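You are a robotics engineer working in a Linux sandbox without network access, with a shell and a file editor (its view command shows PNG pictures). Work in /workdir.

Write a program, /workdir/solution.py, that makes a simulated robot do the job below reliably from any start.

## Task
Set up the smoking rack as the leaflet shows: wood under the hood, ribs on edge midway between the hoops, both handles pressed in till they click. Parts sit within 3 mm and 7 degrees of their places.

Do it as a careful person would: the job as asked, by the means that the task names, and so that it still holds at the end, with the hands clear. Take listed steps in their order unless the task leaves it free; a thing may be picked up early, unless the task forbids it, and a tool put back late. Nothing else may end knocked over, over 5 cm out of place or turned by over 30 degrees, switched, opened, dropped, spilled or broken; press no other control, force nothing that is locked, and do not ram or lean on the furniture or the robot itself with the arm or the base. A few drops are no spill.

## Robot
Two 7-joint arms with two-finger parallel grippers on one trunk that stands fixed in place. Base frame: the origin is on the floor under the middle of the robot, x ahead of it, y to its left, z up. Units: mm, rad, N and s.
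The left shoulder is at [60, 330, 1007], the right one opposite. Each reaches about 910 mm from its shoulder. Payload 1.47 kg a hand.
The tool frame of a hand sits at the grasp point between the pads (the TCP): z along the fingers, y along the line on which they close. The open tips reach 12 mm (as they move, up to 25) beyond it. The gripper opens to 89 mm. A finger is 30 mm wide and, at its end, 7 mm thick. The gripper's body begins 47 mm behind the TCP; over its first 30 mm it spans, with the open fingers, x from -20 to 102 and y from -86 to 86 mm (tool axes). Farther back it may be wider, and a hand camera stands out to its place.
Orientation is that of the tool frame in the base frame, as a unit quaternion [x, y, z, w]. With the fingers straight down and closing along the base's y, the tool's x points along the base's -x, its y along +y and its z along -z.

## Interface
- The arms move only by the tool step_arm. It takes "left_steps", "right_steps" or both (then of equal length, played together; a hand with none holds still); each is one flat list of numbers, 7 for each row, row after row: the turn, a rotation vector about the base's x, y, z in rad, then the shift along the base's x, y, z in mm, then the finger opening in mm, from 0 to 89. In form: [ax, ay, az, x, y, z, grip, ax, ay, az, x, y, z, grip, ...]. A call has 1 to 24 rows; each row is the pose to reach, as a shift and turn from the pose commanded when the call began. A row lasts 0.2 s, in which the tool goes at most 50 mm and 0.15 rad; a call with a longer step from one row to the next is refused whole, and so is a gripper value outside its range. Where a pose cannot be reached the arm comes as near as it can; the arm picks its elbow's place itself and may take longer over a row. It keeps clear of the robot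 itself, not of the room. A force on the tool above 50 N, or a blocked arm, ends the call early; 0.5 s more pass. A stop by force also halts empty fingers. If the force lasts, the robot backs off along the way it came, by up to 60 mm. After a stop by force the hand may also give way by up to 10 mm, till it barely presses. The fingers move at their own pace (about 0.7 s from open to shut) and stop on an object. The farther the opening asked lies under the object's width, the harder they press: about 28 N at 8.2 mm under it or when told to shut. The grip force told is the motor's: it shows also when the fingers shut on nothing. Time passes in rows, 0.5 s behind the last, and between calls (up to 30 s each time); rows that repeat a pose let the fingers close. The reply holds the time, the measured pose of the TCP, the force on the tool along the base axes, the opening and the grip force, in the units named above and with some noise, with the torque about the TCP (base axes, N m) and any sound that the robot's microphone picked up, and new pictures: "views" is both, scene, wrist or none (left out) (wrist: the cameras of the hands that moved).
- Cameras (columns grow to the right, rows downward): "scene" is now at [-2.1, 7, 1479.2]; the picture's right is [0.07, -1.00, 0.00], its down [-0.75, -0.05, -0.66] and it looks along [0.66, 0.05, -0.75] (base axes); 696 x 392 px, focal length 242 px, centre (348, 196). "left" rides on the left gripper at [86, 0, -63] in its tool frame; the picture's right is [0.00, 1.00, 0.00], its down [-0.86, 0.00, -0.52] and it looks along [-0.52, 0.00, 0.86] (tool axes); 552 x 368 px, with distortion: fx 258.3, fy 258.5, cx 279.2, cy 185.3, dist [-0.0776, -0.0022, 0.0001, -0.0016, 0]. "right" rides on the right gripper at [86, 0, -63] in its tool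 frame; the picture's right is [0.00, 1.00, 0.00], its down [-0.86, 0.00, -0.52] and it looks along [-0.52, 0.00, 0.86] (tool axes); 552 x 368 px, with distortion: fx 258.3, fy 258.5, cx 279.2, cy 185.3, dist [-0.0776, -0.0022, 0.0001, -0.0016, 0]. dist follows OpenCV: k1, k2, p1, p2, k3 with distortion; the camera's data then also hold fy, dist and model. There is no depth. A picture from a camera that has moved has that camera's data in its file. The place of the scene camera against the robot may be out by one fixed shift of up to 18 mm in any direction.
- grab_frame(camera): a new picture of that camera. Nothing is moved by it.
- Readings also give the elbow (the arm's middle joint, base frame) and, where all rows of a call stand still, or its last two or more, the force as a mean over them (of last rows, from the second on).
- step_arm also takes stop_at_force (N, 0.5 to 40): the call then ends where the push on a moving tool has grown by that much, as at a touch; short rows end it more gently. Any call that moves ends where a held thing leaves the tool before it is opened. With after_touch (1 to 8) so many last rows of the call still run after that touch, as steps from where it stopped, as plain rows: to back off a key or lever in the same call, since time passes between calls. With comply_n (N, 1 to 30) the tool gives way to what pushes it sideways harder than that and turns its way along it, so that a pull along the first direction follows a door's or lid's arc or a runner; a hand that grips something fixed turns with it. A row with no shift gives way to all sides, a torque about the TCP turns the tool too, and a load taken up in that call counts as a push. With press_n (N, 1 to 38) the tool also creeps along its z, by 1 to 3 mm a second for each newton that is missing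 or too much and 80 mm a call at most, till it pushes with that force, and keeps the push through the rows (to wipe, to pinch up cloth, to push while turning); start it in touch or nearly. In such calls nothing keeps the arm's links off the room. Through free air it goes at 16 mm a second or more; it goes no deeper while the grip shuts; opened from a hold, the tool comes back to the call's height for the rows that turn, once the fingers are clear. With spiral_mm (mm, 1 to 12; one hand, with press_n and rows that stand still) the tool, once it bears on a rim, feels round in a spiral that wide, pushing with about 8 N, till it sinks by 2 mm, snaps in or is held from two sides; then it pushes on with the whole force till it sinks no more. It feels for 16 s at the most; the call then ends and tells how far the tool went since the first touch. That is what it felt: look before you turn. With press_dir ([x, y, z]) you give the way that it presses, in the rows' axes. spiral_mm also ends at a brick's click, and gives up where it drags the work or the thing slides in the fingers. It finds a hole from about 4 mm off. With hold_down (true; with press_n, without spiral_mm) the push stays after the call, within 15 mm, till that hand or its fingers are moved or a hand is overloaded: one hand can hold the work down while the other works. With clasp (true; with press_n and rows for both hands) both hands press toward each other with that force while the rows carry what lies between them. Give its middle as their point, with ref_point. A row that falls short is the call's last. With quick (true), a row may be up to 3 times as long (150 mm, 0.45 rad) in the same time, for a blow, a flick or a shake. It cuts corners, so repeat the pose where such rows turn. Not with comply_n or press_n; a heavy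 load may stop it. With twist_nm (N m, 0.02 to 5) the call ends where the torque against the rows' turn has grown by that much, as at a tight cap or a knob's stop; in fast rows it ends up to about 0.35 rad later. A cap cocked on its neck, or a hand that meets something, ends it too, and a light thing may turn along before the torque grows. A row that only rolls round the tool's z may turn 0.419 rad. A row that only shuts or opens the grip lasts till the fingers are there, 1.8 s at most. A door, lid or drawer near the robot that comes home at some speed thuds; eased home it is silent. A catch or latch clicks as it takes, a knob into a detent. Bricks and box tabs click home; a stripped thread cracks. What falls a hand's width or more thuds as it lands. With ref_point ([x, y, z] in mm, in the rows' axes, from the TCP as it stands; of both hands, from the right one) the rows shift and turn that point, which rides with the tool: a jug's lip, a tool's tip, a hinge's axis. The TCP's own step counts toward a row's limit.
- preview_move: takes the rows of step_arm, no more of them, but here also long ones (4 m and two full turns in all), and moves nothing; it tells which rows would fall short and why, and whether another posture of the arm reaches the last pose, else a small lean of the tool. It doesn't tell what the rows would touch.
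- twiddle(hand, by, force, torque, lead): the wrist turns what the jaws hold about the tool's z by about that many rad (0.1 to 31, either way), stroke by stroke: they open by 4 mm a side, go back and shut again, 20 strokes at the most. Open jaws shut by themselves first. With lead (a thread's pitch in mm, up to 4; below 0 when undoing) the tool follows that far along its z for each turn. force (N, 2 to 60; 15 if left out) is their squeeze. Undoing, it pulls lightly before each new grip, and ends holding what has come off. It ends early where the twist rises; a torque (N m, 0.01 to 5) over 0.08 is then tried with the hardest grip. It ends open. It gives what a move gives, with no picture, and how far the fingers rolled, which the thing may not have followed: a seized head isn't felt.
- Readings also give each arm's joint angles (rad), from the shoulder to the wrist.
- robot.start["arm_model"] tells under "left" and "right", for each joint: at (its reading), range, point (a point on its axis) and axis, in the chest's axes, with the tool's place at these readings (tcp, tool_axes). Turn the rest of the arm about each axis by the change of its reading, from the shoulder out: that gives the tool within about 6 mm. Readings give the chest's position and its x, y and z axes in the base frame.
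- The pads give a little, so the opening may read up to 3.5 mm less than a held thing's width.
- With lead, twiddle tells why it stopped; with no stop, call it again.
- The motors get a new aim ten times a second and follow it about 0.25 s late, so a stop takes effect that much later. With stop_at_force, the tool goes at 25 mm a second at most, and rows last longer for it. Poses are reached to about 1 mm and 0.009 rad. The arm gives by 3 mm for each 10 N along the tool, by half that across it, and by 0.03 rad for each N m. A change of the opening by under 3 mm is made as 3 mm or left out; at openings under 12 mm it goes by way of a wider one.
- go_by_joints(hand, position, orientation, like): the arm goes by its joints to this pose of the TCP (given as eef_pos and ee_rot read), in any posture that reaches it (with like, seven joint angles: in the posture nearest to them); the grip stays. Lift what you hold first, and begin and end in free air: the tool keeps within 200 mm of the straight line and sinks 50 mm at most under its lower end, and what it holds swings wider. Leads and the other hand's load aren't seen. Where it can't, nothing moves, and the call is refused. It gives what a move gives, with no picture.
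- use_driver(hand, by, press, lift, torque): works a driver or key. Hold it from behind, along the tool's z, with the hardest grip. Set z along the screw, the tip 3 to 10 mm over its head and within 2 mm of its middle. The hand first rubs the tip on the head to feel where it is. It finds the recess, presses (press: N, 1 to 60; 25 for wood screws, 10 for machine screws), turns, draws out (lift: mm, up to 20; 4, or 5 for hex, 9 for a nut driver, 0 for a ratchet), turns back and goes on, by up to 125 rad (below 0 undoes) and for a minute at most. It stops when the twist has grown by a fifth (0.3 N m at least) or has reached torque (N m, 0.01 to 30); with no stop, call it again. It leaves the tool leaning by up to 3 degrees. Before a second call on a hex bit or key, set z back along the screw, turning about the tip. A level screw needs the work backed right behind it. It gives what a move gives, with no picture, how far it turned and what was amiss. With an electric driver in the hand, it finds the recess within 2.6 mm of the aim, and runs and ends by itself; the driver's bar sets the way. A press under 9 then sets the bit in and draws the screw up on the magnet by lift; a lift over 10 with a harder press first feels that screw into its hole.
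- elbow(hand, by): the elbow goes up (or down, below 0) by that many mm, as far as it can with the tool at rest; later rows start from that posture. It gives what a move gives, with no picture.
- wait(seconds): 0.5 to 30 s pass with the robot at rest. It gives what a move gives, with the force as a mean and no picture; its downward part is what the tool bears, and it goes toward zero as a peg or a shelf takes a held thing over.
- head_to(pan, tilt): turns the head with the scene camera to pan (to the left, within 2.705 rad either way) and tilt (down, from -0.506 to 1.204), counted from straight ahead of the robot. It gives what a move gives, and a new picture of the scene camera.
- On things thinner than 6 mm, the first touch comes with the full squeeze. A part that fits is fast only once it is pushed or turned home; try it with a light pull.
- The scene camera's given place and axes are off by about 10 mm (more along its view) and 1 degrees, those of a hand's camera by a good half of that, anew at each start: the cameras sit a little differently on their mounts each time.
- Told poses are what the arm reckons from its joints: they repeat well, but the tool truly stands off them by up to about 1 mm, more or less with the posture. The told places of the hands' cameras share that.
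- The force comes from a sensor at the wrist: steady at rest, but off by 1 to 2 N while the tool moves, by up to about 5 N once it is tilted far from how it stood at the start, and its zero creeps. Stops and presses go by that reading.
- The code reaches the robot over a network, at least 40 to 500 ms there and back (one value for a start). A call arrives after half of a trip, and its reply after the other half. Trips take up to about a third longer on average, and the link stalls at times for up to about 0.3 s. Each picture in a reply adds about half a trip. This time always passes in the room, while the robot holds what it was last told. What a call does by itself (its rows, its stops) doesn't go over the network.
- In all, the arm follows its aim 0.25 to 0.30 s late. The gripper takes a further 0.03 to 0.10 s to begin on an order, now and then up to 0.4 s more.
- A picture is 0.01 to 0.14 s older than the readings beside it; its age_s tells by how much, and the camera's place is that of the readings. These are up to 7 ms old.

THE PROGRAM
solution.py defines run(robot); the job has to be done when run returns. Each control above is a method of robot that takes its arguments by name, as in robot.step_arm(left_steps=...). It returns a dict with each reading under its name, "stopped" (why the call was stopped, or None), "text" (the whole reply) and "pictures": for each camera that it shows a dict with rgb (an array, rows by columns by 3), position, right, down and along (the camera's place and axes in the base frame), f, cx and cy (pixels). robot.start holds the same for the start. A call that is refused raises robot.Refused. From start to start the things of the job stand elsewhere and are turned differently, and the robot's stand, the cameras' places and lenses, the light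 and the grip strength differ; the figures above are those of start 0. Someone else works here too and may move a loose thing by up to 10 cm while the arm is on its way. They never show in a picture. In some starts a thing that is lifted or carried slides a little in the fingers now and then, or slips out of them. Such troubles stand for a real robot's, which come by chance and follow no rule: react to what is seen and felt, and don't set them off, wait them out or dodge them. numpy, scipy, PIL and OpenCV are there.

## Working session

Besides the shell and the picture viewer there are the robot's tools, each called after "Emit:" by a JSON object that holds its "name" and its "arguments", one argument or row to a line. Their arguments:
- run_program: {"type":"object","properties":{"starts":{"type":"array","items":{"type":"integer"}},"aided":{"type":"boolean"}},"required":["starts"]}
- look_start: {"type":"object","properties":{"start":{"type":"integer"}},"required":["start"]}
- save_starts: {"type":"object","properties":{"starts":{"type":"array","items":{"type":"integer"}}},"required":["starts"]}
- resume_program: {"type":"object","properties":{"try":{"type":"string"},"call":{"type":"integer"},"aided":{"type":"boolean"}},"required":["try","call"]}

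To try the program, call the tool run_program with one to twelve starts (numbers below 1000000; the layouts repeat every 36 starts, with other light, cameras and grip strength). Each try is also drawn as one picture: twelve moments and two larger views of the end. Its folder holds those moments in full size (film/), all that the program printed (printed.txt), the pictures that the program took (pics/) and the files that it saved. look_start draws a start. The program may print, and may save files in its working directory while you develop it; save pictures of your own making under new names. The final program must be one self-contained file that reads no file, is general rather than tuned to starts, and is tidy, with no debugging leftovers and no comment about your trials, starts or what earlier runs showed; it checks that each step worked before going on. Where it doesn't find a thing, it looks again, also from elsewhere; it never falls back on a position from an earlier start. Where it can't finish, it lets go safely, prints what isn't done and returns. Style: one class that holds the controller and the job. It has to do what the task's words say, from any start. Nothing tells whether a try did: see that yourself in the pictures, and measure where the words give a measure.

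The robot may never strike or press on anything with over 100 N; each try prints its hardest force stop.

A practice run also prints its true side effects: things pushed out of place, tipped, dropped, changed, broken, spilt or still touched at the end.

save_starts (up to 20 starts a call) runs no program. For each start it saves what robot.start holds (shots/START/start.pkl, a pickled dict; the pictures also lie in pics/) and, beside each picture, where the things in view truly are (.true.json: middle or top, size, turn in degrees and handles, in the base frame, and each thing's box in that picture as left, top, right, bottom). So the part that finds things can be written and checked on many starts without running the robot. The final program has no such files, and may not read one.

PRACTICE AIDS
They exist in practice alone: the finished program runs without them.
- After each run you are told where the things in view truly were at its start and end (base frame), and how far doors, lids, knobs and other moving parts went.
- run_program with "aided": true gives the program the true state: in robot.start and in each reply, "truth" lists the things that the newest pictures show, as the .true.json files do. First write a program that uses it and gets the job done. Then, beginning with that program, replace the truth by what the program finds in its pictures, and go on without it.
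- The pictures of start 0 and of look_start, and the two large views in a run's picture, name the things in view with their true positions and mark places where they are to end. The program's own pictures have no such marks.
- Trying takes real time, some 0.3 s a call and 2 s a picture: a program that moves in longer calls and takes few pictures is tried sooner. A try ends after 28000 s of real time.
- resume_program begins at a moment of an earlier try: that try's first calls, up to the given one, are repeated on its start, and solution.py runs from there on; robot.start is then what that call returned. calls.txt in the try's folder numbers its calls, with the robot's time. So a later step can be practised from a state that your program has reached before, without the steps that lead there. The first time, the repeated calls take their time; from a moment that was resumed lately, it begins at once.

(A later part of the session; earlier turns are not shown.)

```bash
cd /workdir && ls runs/024_start112; grep -h "inhand" runs/024*/notes.txt | grep -E "hoop|handle" | cut -c1-170 | awk 'NR%3==0' ; grep -h -A4 "feel" runs/024_start11[25]/notes.txt | grep -E "feel|press" | cut -c1-80 | head -70
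```

```text
calls.txt
film
film.png
log.pkl
notes.txt
pics
printed.txt
solution.py
  inhand[337] hoop2 [ 0.3 -0.  -0.5  0.2 -0.1  0. ] err [-1.1  1.  -1.2] y0 t0/0 nominal [-1.5  0.9 -0.7] y0 t0/0 sc 0.46 0.47 rel [ 0.4 -1.2 35.6] 1s
  inhand[418] hoop2 [ 0.5 -0.   0.1  0.   0.1  0. ] err [-1.   0.6 -1.6] y-0 t1/1 nominal [-1.4  0.6 -1.7] y-0 t1/1 sc 0.48 0.48 rel [ 0.   1.  -1.9] 1s
  inhand[530] hoop2 [ 0.8 -0.   0.5 -0.7 -0.3  0. ] err [-0.2  1.  -1.2] y0 t1/0 nominal [-1.1  1.3 -1.6] y0 t0/0 sc 0.74 0.75 rel [ 0.  -0.  36.4] 1s
  inhand[744] handle2 [-0.3 -0.   0.5 -0.1 -0.  -0. ] err [-1.   0.5 -0.2] y0 t0/1 nominal [-0.7  0.5 -0.7] y0 t0/1 sc 0.52 0.53 rel [-0.2 -1.4  0.4] 4s
  inhand[282] hoop2 [-1.  -0.   0.7 -0.1  0.2 -0. ] err [-0.8 -0.3 -1.4] y0 t1/1 nominal [ 0.3 -0.2 -2.1] y0 t0/1 sc 0.48 0.49 rel [-0.4  0.9 36.2] 1s
  inhand[359] hoop2 [ 0.   0.   0.6 -0.4 -0.1  0. ] err [ 0.1 -0.3 -2. ] y0 t1/1 nominal [ 0.  -0.2 -2.6] y0 t0/1 sc 0.43 0.43 rel [ 0.   1.1 -1.8] 1s
  inhand[456] hoop2 [ 0.6 -0.   0.5 -0.6 -0.   0. ] err [ 0.8  0.1 -2. ] y-0 t1/0 nominal [ 0.1  0.3 -2.5] y-0 t0/0 sc 0.62 0.63 rel [-0.8 -1.1 35.9] 1s
  inhand[533] hoop2 [ 0.6 -0.   0.5  0.  -0.1  0. ] err [ 1.5 -0.6 -1.7] y-1 t2/1 nominal [ 0.9 -0.5 -2.2] y-1 t1/1 sc 0.68 0.71 rel [ 0.1  0.5 -1.7] 1s
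  inhand[784] handle2 [ 1.1  0.   0.1  0.1 -0.2  0. ] err [ 0.2 -0.3 -0.3] y-0 t0/0 nominal [-1.1 -0.3 -0.4] y-0 t0/0 sc 0.60 0.62 rel [ 1.  -2.1 35.7] 3s
  inhand[286] hoop2 [ 0.5 -0.  -0.4  0.1  0.1 -0. ] err [-1.  -0.8 -2.4] y0 t1/1 nominal [-1.5 -0.9 -2.1] y0 t2/1 sc 0.42 0.48 rel [-0.6  0.6 -2.5] 1s
  inhand[387] hoop2 [ 0.5  0.   0.3  0.3 -0.1  0. ] err [-0.4 -0.  -1.2] y0 t0/0 nominal [-0.9 -0.2 -1.5] y0 t0/0 sc 0.52 0.53 rel [ 1.  -0.9 34.4] 1s
  inhand[462] hoop2 [0.3 0.  0.2 1.  0.  0. ] err [-0.4 -0.5 -2. ] y0 t2/1 nominal [-0.7 -0.9 -2.2] y0 t2/1 sc 0.51 0.58 rel [ 0.4  1.  -2.2] 1s
  inhand[711] handle2 [ 0.3  0.  -0.7 -0.6 -0.7  0. ] err [-0.9 -1.3  0.1] y-0 t1/0 nominal [-1.5 -0.6  0.8] y-1 t0/0 sc 0.60 0.61 rel [-0.1  0.2 35.9] 3s
  inhand[793] handle2 [ 0.5 -0.  -0.1 -0.5 -0.   0. ] err [-0.7 -0.7  0.2] y0 t0/1 nominal [-1.3 -0.4  0.3] y0 t0/1 sc 0.58 0.59 rel [-0.   0.7  1.3] 3s
  inhand[348] hoop2 [ 0.1  0.  -0.2  0.6  0.1  0. ] err [-0.  -1.6 -0.4] y-0 t0/1 nominal [-0.1 -1.9 -0.2] y-0 t0/1 sc 0.40 0.41 rel [-0.8 -1.4 36.1] 1s
  inhand[423] hoop2 [-0.5 -0.   0.6 -0.7  0.2 -0. ] err [ 0.4 -0.3 -0.7] y-1 t2/2 nominal [ 0.9 -0.  -1.3] y-1 t2/2 sc 0.50 0.52 rel [-0.1  1.5 -2. ] 1s
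  inhand[531] hoop2 [ 0.5 -0.   0.3 -1.1 -0.1  0. ] err [ 0.9 -1.4 -0.4] y-1 t1/1 nominal [ 0.4 -0.9 -0.7] y-1 t0/1 sc 0.77 0.77 rel [ 1.1  0.9 35.6] 1s
  inhand[749] handle2 [ 0.4 -0.  -0.8 -0.8  0.1 -0. ] err [ 1.1 -1.9 -0.6] y-0 t1/1 nominal [ 0.7 -1.4  0.1] y-0 t1/1 sc 0.46 0.49 rel [ 0.3 -0.1  0.5] 3s
  inhand[263] hoop2 [ 0.3 -0.  -0.2 -0.1 -0.  -0. ] err [-0.3 -0.3 -1.4] y-0 t0/0 nominal [-0.6 -0.2 -1.2] y-0 t0/0 sc 0.47 0.49 rel [ 0.3  0.1 36.1] 1s
  inhand[344] hoop2 [ 0.8 -0.   0.6 -0.  -0.1 -0. ] err [-0.1  1.  -2. ] y0 t1/1 nominal [-0.9  1.  -2.7] y0 t1/1 sc 0.51 0.53 rel [ 0.2  1.1 -2.4] 1s
  inhand[460] hoop2 [-0.1 -0.  -1.1 -0.4 -0.3  0. ] err [-0.3  0.8 -2. ] y0 t0/1 nominal [-0.3  0.9 -0.9] y0 t0/1 sc 0.59 0.60 rel [-0.6 -0.  34.8] 1s
  inhand[539] hoop2 [ 0.6  0.   0.9 -0.9 -0.1  0. ] err [ 0.6  0.2 -1.3] y-0 t2/1 nominal [-0.   0.7 -2.2] y-0 t2/1 sc 0.67 0.69 rel [ 0.4 -0.2 -1.6] 1s
  inhand[777] handle2 [0.3 0.  0.2 0.3 0.1 0. ] err - far nominal - far sc 0.55 0.55 rel [ 1.2 -1.1 35.6] 4s
  feel[73] 0.3 [0.2 0.3 1. ]
  feel[110] 0.4 [ 0.2 -0.1  0.5]
  feel[156] 1.1 [0.  0.2 2. ]
  feel[194] 2.0 [-0.3  0.4  0.9]
  feel[234] 0.7 [ 0.2  0.2 -1.3]
  feel[282] 5.6 [ 0.2 -0.1 -0.1]
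  press[283] 16 [-0.5 -1.4 -2.2] [-0.7  1.3 14.5] 
  press[284] 27.2 [-0.9 -2.5 -3.1] [-1.3  1.3 27.2] 
  press[285] 1 [-2.2  2.2 -2.6] [ 2.7 -1.8  1.4] 
  feel[341] 7.7 [ 1.  -1.1 -0.7]
  press[342] 16 [-0.3 -2.4 -2.6] [-2.2  1.3 14.8] 
  press[343] 27.2 [-0.5 -2.6 -3.7] [ 0.   0.2 25.7] 
  press[344] 1 [-0.9  1.1 -2.5] [ 3.3 -1.   1.4] 
  feel[400] 6.7 [ 0.7 -0.2 -0.4]
  press[401] 16 [-0.  -1.9 -1.7] [-3.4  1.1 15.5] 
  press[402] 27.2 [-0.5 -2.7 -3.1] [-0.4  0.4 25.4] 
  press[403] 1 [-1.2  1.3 -2. ] [3.1 0.2 3. ] 
  feel[468] 5.9 [ 1.1 -0.4 -1.9]
  press[469] 16 [ 0.  -1.5 -2.3] [-3.3  1.3 15.4] 
  press[470] 27.2 [-0.2 -1.6 -2.9] [-1.1  0.5 25.8] 
  press[471] 1 [-2.1  1.5 -2.8] [ 3.3 -0.3  2. ] 
  feel[534] 3.4 [ 1.   0.1 -0.9]
  press[535] 16 [ 0.6 -1.2 -2.2] [-2.   1.4 15.4] 
  press[536] 27.2 [ 0.4 -1.  -2.7] [-0.9  1.5 26.1] 
  press[537] 1 [-1.6  1.5 -2.5] [ 3.1 -0.5  1.2] 
  feel[583] 0.3 [ 0.1  0.5 -0.6]
  feel[619] 0.1 [-0.1  0.4 -0.5]
  feel[652] -0.1 [ 0.2  0.3 -0.8]
  feel[687] 0.1 [-0.2  0.2 -0.8]
  feel[732] 0.8 [0.5 0.6 0. ]
  press[733] 10 [ 1.2 -1.5  0.2] [-0.8  1.   9.3] 
  press[734] 17.0 [ 1.1 -4.2 -0.6] [-1.4  0.5 16.6] 
  press[735] 1 [ 0.5 -1.3 -0. ] [0.8 0.  1.1] 
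  feel[797] 1.2 [0.5 0.6 0.2]
  press[798] 10 [ 0.8 -0.5  0.8] [-1.4  1.9  9.9] 
  press[799] 17.0 [ 2.  -0.7  0.5] [-1.8  1.1 16.5] 
  press[800] 1 [-1.1  0.1  0.5] [1.2 0.5 0.6] 
  feel[78] 1.7 [-0.6  0.1  2.6]
  feel[117] 2.0 [0.  0.2 0.6]
  feel[163] -0.5 [ 0.   0.8 -0.2]
  feel[202] 0.2 [-0.2  0.5 -0.1]
  feel[245] -0.4 [-0.6  0.3 -1.4]
  feel[291] 8.4 [-0.9  0.3  0.1]
  press[292] 16 [ 0.4 -0.9 -2.8] [-3.2  2.2 15.4] 
  press[293] 27.2 [-0.1 -1.8 -4. ] [-0.7  0.5 26.2] 
  press[294] 1 [-1.   2.3 -3.3] [ 1.5 -0.2  2.1] 
  feel[352] 7.5 [-0.1 -0.2 -0.5]
  press[353] 16 [-0.2 -2.4 -2.3] [-3.1  1.3 14.4] 
  press[354] 27.2 [-0.7 -2.8 -4.6] [-0.9  0.  25.2] 
  press[355] 1 [-2.4  1.5 -4.2] [ 2.7 -0.2  1.4] 
  feel[411] 5.3 [-1.   0.3 -0.2]
  press[412] 16 [ 0.2 -1.5 -1.5] [-1.8  0.4 14.7] 
  press[413] 27.2 [-0.1 -2.1 -2.4] [-2.1  1.3 25.9] 
  press[414] 1 [-2.2  1.2 -2.4] [ 1.3 -0.9  2.6] 
  feel[471] 6.9 [-1.  0.  0.]
  press[472] 16 [ 0.2 -1.7 -2.3] [-2.5  1.1 15. ] 
  press[473] 27.2 [-0.1 -2.7 -3.1] [-3.   0.4 26. ] 
  press[474] 1 [-1.8  1.1 -3.2] [ 2.5 -0.6  1.3] 
  feel[535] 6.5 [ 1.2 -0.7 -2.7]
  press[536] 16 [-0.  -2.5 -1.9] [-1.8  0.4 15.3] 
  press[537] 27.2 [-0.2 -2.7 -2.5] [-2.2  0.3 26.6] 
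  press[538] 1 [-3.1  0.8 -2.6] [2.  0.  1.6] 
  feel[593] 0.2 [ 0.2  0.5 -1.3]
  feel[628] -0.2 [ 0.3  0.7 -0.9]
  feel[662] -0.3 [ 0.2  0.5 -1.4]
  feel[698] -0.1 [ 0.3  0.3 -1.1]
  feel[737] 0.9 [-0.8  0.5  0.8]
  press[738] 10 [ 0.5 -0.3  0.6] [-2.3  1.5  9.1] 
  press[739] 17.0 [ 1.1 -1.2 -0.3] [-2.5  1.1 16.1] 
  press[740] 1 [0.1 1.  0.6] [ 0.1  0.4 -0.3] 
```

View /workdir/runs/024_start115/film.png

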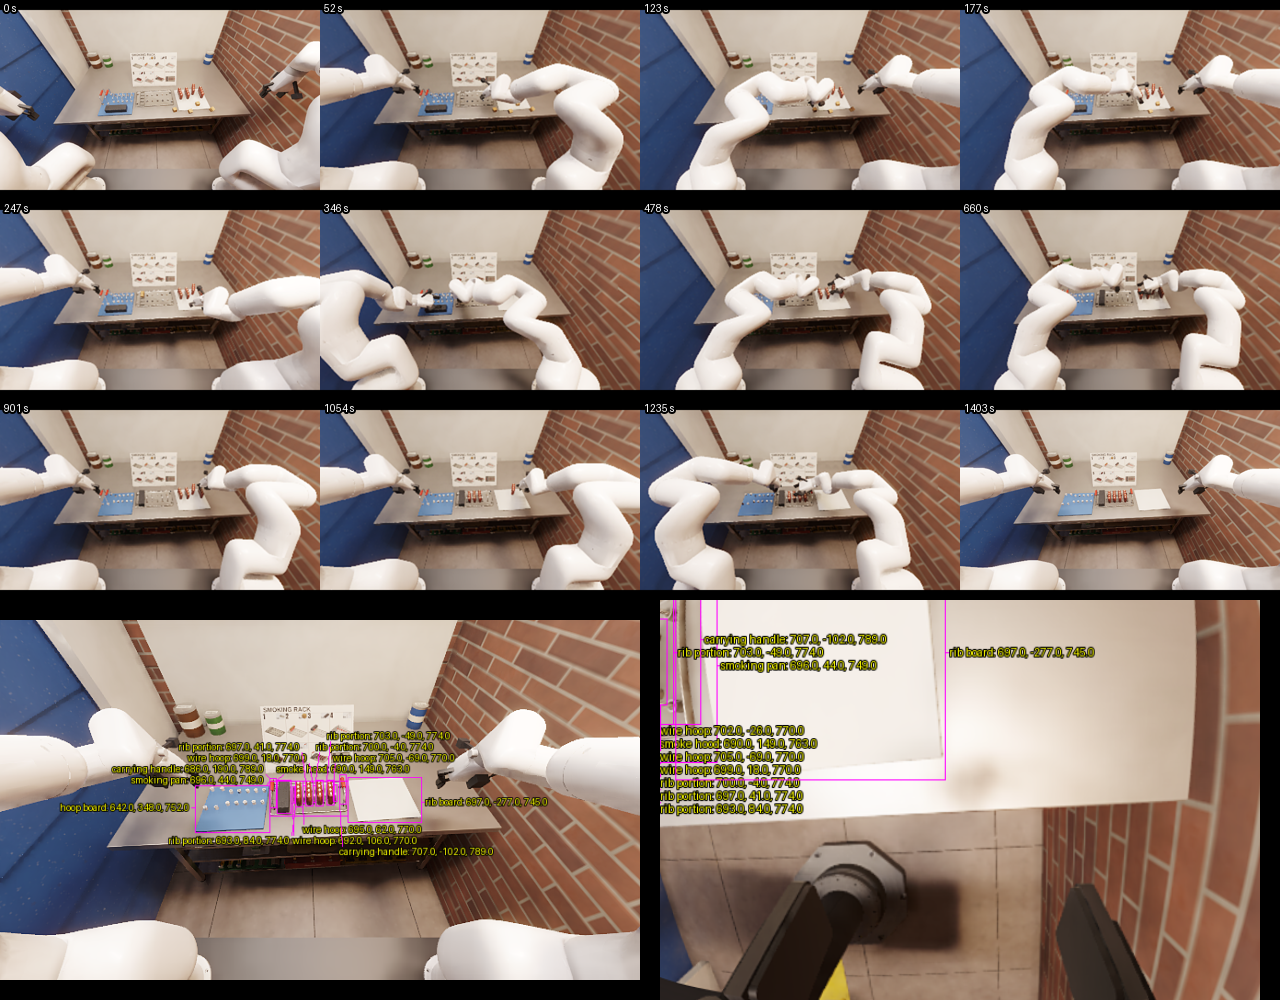

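```bash
cd /workdir && for r in 112 113 114 115 116; do echo == $r; grep -E "(locate.* hood .*\] $|PICK.*hood|PICK.*hoop.*62.0|inhand.*hood)" runs/024_start$r/notes.txt | cut -c1-170; done; grep -hE "locate.* (rib|chunk) .*\] $" runs/024*/notes.txt | cut -c1-100 | sort -k3,3 -s
```

```text
== 112
 PICK[211] hood left - [ 89.9 -18.   -0. ] depth 21 cost 1.3 [635.6 296.4 768.2] -> (0, 103.0)
  inhand[230] hood1 [0.2 0.  1.1 0.  0.5 0. ] err [-0.9  1.  -0.5] y0 t1/1 nominal [-1.   0.9 -1.6] y0 t0/1 sc 0.37 0.46 rel [-0.2  1.2 48.5] 0s
  locate[242] 2 hood 0.62 2.0 1.00 [ 0.1 -0.1 -0.5] y1 t0/0 [-0.1  0.1 -0.9] 
 PICK[505] hoop left - [ -6.9 -27.2  13.7] depth 15 cost 3.7 [755.4 336.5 773.7] -> (0, 62.0)
  locate[857] 2 hood 0.62 1.8 1.00 [-0.5  0.8 -0.4] y0 t0/0 [ 0.1  1.2 -0.9] 
== 113
 PICK[208] hood left - [-86.3 -18.    0. ] depth 21 cost 1.2 [548.4 246.8 767.9] -> (0, 103.0)
  inhand[231] hood1 [ 0.8  0.  -6.   0.  -1.2  0. ] err [ 0.9 -0.6 -0.6] y-0 t1/1 nominal [-0.3 -0.6  5.4] y-0 t0/1 sc 0.09 0.39 rel [ 0.5 -0.5 41.8] 0s
  locate[243] 2 hood 0.62 2.0 1.00 [ 0.2 -0.3  0. ] y-0 t0/0 [-0.1  0.2 -0.6] 
 PICK[490] hoop left - [  0.3 -17.5  12.3] depth 15 cost 3.2 [673.  306.  773.9] -> (0, 62.0)
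  locate[850] 2 hood 0.62 1.8 1.00 [ 0.7 -0.9 -0.2] y-0 t0/0 [ 0.1  0.6 -0.7] 
== 114
 PICK[204] hood left - [-59.8 -48.    0. ] depth 21 cost 3.7 [558.7 275.2 767.8] -> (0, 103.0)
  inhand[226] hood1 [ 0.2  0.   0.4  0.   0.3 -0. ] err [ 0.8  0.8 -0.6] y0 t0/0 nominal [ 0.9  0.8 -1. ] y0 t0/0 sc 0.49 0.50 rel [ 0.7  1.6 47.9] 0s
  locate[237] 2 hood 0.68 2.0 1.00 [ 0.9  0.3 -0. ] y0 t0/0 [ 0.5  0.6 -0.6] 
 PICK[247] hoop left - [  0.2 -38.3   0.3] depth 19 cost 1.7 [696.  289.5 774.6] -> (0, 62.0)
  locate[837] 2 hood 0.61 1.8 1.00 [-0.3 -0.4 -0. ] y0 t0/0 [ 0.2  0.9 -0.9] 
== 115
 PICK[220] hood left - [-86.8 -18.    0. ] depth 21 cost 1.2 [569.3 333.3 768.4] -> (0, 103.0)
  inhand[241] hood1 [ 0.6  0.  -0.8  0.   0.3  0. ] err [-0.5  1.4  0.8] y-0 t0/0 nominal [0.  1.4 1.6] y-0 t0/0 sc 0.42 0.43 rel [-0.5  1.2 46.6] 0s
  locate[253] 2 hood 0.63 2.0 1.00 [-0.8  1.9  0.8] y-1 t0/0 [ 1.   0.1 -0.9] 
 PICK[502] hoop left - [ -0.7 -17.8  12.2] depth 15 cost 3.1 [687.  380.1 774.1] -> (0, 62.0)
  locate[856] 2 hood 0.61 1.8 1.00 [-1.1  1.8  0.6] y-0 t0/0 [ 1.   1.8 -1.1] 
== 116
 PICK[199] hood left - [ 81.2 -18.   -0. ] depth 21 cost 1.0 [620.5 307.7 768. ] -> (0, 103.0)
  inhand[219] hood1 [-0.1  0.   0.   0.   0.2 -0. ] err [-0.   0.6 -0.5] y0 t1/1 nominal [ 0.2  0.6 -0.5] y0 t0/1 sc 0.35 0.36 rel [-1.1  0.7 47.7] 0s
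  locate[231] 2 hood 0.56 2.0 1.00 [-0.3  0.7 -0. ] y0 t0/0 [-0.4  0.2 -0.8] 
 PICK[499] hoop left - [-15.2 -27.8  13.5] depth 15 cost 3.8 [745.2 329.1 773.9] -> (0, 62.0)
  locate[839] 2 hood 0.56 1.9 1.00 [-0.6  0.5 -0.2] y-0 t0/0 [-0.2  0.5 -0.9] 
  locate[81] 2 chunk 0.83 1.2 0.97 [-1.1 -0.9  0.3] y-0 t0/0 [ 0.5  0.1 -0.3] 
  locate[118] 2 chunk 0.73 1.2 0.97 [-0.2  0.5 -1.1] y1 t0/0 [ 0.3 -0.5 -1.6] 
  locate[164] 2 chunk 0.73 1.2 0.97 [ 0.2 -1.3 -0. ] y1 t0/90 [ 1.1  0.2 -0.9] 
  locate[202] 2 chunk 0.76 1.2 0.97 [-0.7 -0.5 -1.4] y0 t0/0 [-0.3 -0.  -2.3] 
  locate[86] 2 chunk 0.75 1.2 0.97 [ 0.9 -0.1 -1.2] y-0 t0/0 [ 1.1  0.2 -1.7] 
  locate[122] 2 chunk 0.75 1.2 0.97 [ 0.2 -0.5 -0.9] y0 t0/0 [ 0.5 -0.8 -1.3] 
  locate[163] 2 chunk 0.76 1.2 0.97 [-0.5 -1.1  0.5] y-1 t0/0 [-1.  -0.7 -0.6] 
  locate[198] 2 chunk 0.58 1.2 0.97 [-0.1  1.4 -0.1] y-0 t0/0 [ 1.4  0.2 -1. ] 
  locate[83] 2 chunk 0.67 1.2 0.97 [ 0.2  0.4 -0.9] y-2 t0/0 [ 0.5 -0.5 -1.4] 
  locate[120] 2 chunk 0.79 1.2 0.97 [ 0.2 -0.2 -1.2] y0 t0/0 [-1.1 -0.2 -2. ] 
  locate[158] 2 chunk 0.75 1.2 0.97 [ 0.6 -0.4 -0.4] y0 t0/0 [-0.7 -0.1 -0.8] 
  locate[194] 2 chunk 0.78 1.2 0.97 [ 0.3  0.4 -0.3] y-1 t0/90 [-0.5  0.1 -0.7] 
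  locate[86] 2 chunk 0.70 1.2 0.97 [0.7 1.9 0.4] y-0 t0/90 [ 0.5 -0.3 -1.5] 
  locate[125] 2 chunk 0.61 1.2 0.97 [-1.4 -1.1  0.1] y0 t0/0 [ 1.6  0.8 -1.7] 
  locate[132] 2 chunk 0.62 1.2 0.97 [-1.6 -0.5  0.5] y0 t0/0 [ 1.1  0.7 -1.2] 
  locate[171] 2 chunk 0.80 1.2 0.97 [ 1.  -0.5 -0.4] y0 t0/0 [-0.   0.6 -1.4] 
  locate[210] 2 chunk 0.64 1.2 0.96 [ 0.   0.9 -0.7] y1 t0/0 [ 0.8 -0.2 -1.3] 
  locate[81] 2 chunk 0.73 1.2 0.97 [-0.7  0.5 -0.7] y-1 t0/0 [ 0.5 -0.2 -1.3] 
  locate[116] 2 chunk 0.57 1.2 0.97 [-0.7 -0.6 -0.4] y-0 t0/0 [ 1.   0.7 -1.2] 
  locate[154] 2 chunk 0.60 1.2 0.97 [-0.1  0.5  0.1] y0 t0/90 [ 0.7 -0.2 -0.8] 
  locate[190] 2 chunk 0.70 1.2 0.97 [ 0.2 -0.5 -0.5] y1 t0/0 [ 0.9  0.7 -1.4] 
  locate[83] 2 chunk 0.78 1.2 0.97 [-0.1  0.7 -2.3] y-1 t0/0 [ 0.5 -0.4 -2.6] 
  locate[120] 2 chunk 0.71 1.2 0.97 [ 0.4  0.5 -2.2] y-0 t0/0 [ 0.7 -0.1 -2.1] 
  locate[162] 2 chunk 0.62 1.2 0.97 [ 1.  -0.1 -0.6] y0 t0/0 [ 0.7  0.  -1.2] 
  locate[590] 2 rib 0.64 1.7 0.76 [-0.4  1.1  0.4] y0 t0/0 [-0.5  0.1  0. ] 
  locate[626] 2 rib 0.63 1.7 0.79 [-0.3  0.8  0.1] y-0 t0/0 [-0.8 -1.1 -0.2] 
  locate[626] 2 rib 0.61 1.8 0.80 [-0.3  1.1  0.2] y0 t0/0 [-0.5  0.2 -0. ] 
  locate[659] 2 rib 0.64 1.7 0.77 [0.1 0.8 0.5] y0 t0/0 [-0.4  0.9  0.1] 
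  locate[694] 2 rib 0.60 1.6 0.78 [ 0.4 -0.9  0. ] y-0 t0/0 [ 0.7 -0.  -0.4] 
  locate[694] 2 rib 0.60 1.8 0.78 [ 0.1  0.8 -0. ] y0 t0/0 [-0.4  0.9 -0.4] 
  locate[867] 2 rib 0.64 1.7 0.81 [-0.3  0.9  0.2] y-0 t0/0 [-0.7 -1.2 -0.2] 
  locate[876] 2 rib 0.62 1.7 0.79 [-0.8  0.9  0.1] y0 t0/0 [-0.3  0.2 -0. ] 
  locate[885] 2 rib 0.62 1.7 0.79 [-0.8  1.   0.5] y0 t0/0 [-0.5  0.8  0.1] 
  locate[893] 2 rib 0.60 1.6 0.79 [ 0.4 -1.2 -0. ] y-0 t0/0 [ 0.6 -0.  -0.5] 
  locate[578] 2 rib 0.66 1.7 0.80 [-0.8 -1.4  0.6] y0 t0/0 [-0.4 -0.6  0.2] 
  locate[613] 2 rib 0.67 1.6 0.81 [ 0.2 -0.7  0.2] y-0 t0/0 [ 0.9 -1.1 -0. ] 
  locate[648] 2 rib 0.64 1.7 0.82 [-0.5 -0.5  0.2] y-0 t0/0 [-0.3  0.  -0.2] 
  locate[685] 2 rib 0.63 1.7 0.81 [ 0.1 -0.9  0.4] y0 t0/0 [ 0.6 -1.4  0. ] 
  locate[860] 2 rib 0.64 1.7 0.79 [-0.2 -0.7  0.5] y-0 t0/0 [ 0.6 -1.3  0. ] 
  locate[869] 2 rib 0.60 1.7 0.81 [ 0.4 -0.8  0.2] y-1 t0/0 [-0.3 -0.5  0. ] 
  locate[878] 2 rib 0.66 1.7 0.80 [-0.9 -1.5  0.4] y-0 t0/0 [-0.3 -0.   0. ] 
  locate[886] 2 rib 0.62 1.6 0.79 [-0.3 -0.8  0.7] y-0 t0/0 [ 0.8 -1.2  0.2] 
  locate[574] 2 rib 0.61 1.7 0.77 [ 0.2  0.3 -0.7] y1 t0/0 [-0.9 -0.6 -0.4] 
  locate[608] 2 rib 0.62 1.7 0.78 [-0.4  0.8 -0.2] y0 t0/0 [ 0.1  0.3 -0. ] 
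  locate[640] 2 rib 0.61 1.6 0.78 [-0.4  0.5 -0.1] y0 t0/0 [-0.5 -0.2  0. ] 
  locate[675] 2 rib 0.62 1.7 0.77 [-0.   0.1  0.2] y0 t0/0 [-0.3  0.2  0.1] 
  locate[845] 2 rib 0.64 1.7 0.77 [-0.2 -0.   0.1] y0 t0/0 [-0.4  0.2 -0.1] 
  locate[853] 2 rib 0.60 1.7 0.77 [-0.6  0.4  0.3] y0 t0/0 [-0.4 -0.3  0.3] 
  locate[863] 2 rib 0.58 1.7 0.75 [-1.2 -0.4 -0.1] y0 t0/0 [ 0.1 -0.1 -0.3] 
  locate[871] 2 rib 0.59 1.7 0.79 [-0.6 -0.4  0.2] y-1 t0/0 [-0.8 -0.8 -0.2] 
  locate[600] 2 rib 0.58 1.6 0.68 [ 0.7 -0.4  0.3] y0 t0/0 [-0.4 -0.3 -0.1] 
  locate[635] 2 rib 0.57 1.6 0.69 [ 0.6 -0.3  0.2] y0 t0/0 [ 0.6  0.5 -0.2] 
  locate[669] 2 rib 0.59 1.6 0.68 [ 0.2 -0.3  0.6] y-0 t0/0 [-0.1 -0.3  0.2] 
  locate[705] 2 rib 0.61 1.7 0.71 [-0.3  0.4  0.4] y-0 t0/0 [-0.1 -1.7  0.1] 
  locate[864] 2 rib 0.60 1.7 0.70 [ 1.1 -1.7  1.2] y-0 t0/0 [-0.5 -0.1 -0. ] 
  locate[872] 2 rib 0.64 1.7 0.73 [ 1.  -1.8  1.6] y-0 t0/0 [0.6 0.6 0.2] 
  locate[882] 2 rib 0.58 1.7 0.70 [-0.3  0.6  0.6] y-0 t0/0 [-0.1 -1.5  0.1] 
  locate[890] 2 rib 0.58 1.7 0.74 [ 0.3 -0.4  0.3] y-0 t0/0 [-0.1 -0.5 -0.1] 
  locate[584] 2 rib 0.64 1.7 0.80 [-1.2  0.4  0.6] y-0 t0/0 [-0.3 -0.6  0.5] 
  locate[617] 2 rib 0.62 1.7 0.81 [-1.1  0.7  1.4] y-0 t0/0 [0.2 0.3 1. ] 
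  locate[649] 2 rib 0.60 1.7 0.80 [-1.   1.1  0.6] y0 t0/0 [-0.   0.1  0.4] 
  locate[681] 2 rib 0.58 1.6 0.80 [ 0.4 -1.3  0.7] y-0 t0/0 [0.9 0.8 0.3] 
  locate[849] 2 rib 0.53 1.7 0.78 [ 0.2 -1.2  0.7] y-0 t0/0 [1.  0.7 0.3] 
  locate[858] 2 rib 0.62 1.7 0.79 [-0.6 -0.1  0.6] y-0 t0/0 [-0.1 -0.6  0.4] 
  locate[867] 2 rib 0.55 1.8 0.81 [-0.8  1.   0.8] y0 t0/0 [ 0.  -0.1  0.5] 
  locate[875] 2 rib 0.57 1.8 0.81 [-1.   0.6  0.9] y-0 t0/0 [0.4 0.2 0.6] 
```

```bash
cd /workdir && ls && cat mk.sh keep.sh && wc -l src/*.py && df -h . | tail -1
```

```text
__pycache__
base.py
clean.py
crop.py
data
dv.py
dw.py
e1.py
e2.py
e3.py
e4.py
e5.py
e6.py
e7.py
e8.py
e9.py
ed.py
ex1.py
ex2.py
ex3.py
ex4.py
ex5.py
ex6.py
geo.py
he.py
keep.sh
kin.py
layouts.pkl
lib.py
mk.sh
mont.py
mounts
o1
o2
pics
rep.py
runs
shots
show.py
solution.py
solution_fallback.py
src
src_v1
src_v2
src_v3
start0
t1.py
t10.py
t11.py
t12.py
t13.py
t14.py
t15.py
t16.py
t17.py
t18.py
t19.py
t2.py
t20.py
t21.py
t22.py
t23.py
t24.py
t25.py
t26.py
t27.py
t3.py
t4.py
t5.py
t6.py
t7.py
t8.py
t9.py
v
vis.py
cd /workdir; cat src/a_geom.py src/a_vision.py src/a_edges.py src/b_motion.py src/c_plan.py src/d_see.py src/e_find.py src/f_track.py src/g_job.py > clean.py
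if [ "$1" = final ]; then cp clean.py solution.py; else cat clean.py src/z_dev.py > solution.py; fi
python3 -m py_compile solution.py && wc -l solution.py
cd /workdir; for d in runs/*; do n=$(basename $d); if [ -d $d/pics ] && [ ! -d data/$n ]; then mkdir -p data/$n; cp $d/pics/*.png data/$n/; fi; done; du -sh data
    52 src/a_edges.py
   370 src/a_geom.py
   199 src/a_vision.py
   155 src/b_motion.py
   163 src/c_plan.py
   219 src/d_see.py
   120 src/e_find.py
   200 src/f_track.py
   268 src/g_job.py
    24 src/plan_test.py
   113 src/x_aided.py
   120 src/z_dev.py
  2003 total
/dev/vda        252G  4.6G   77G   6% /
```

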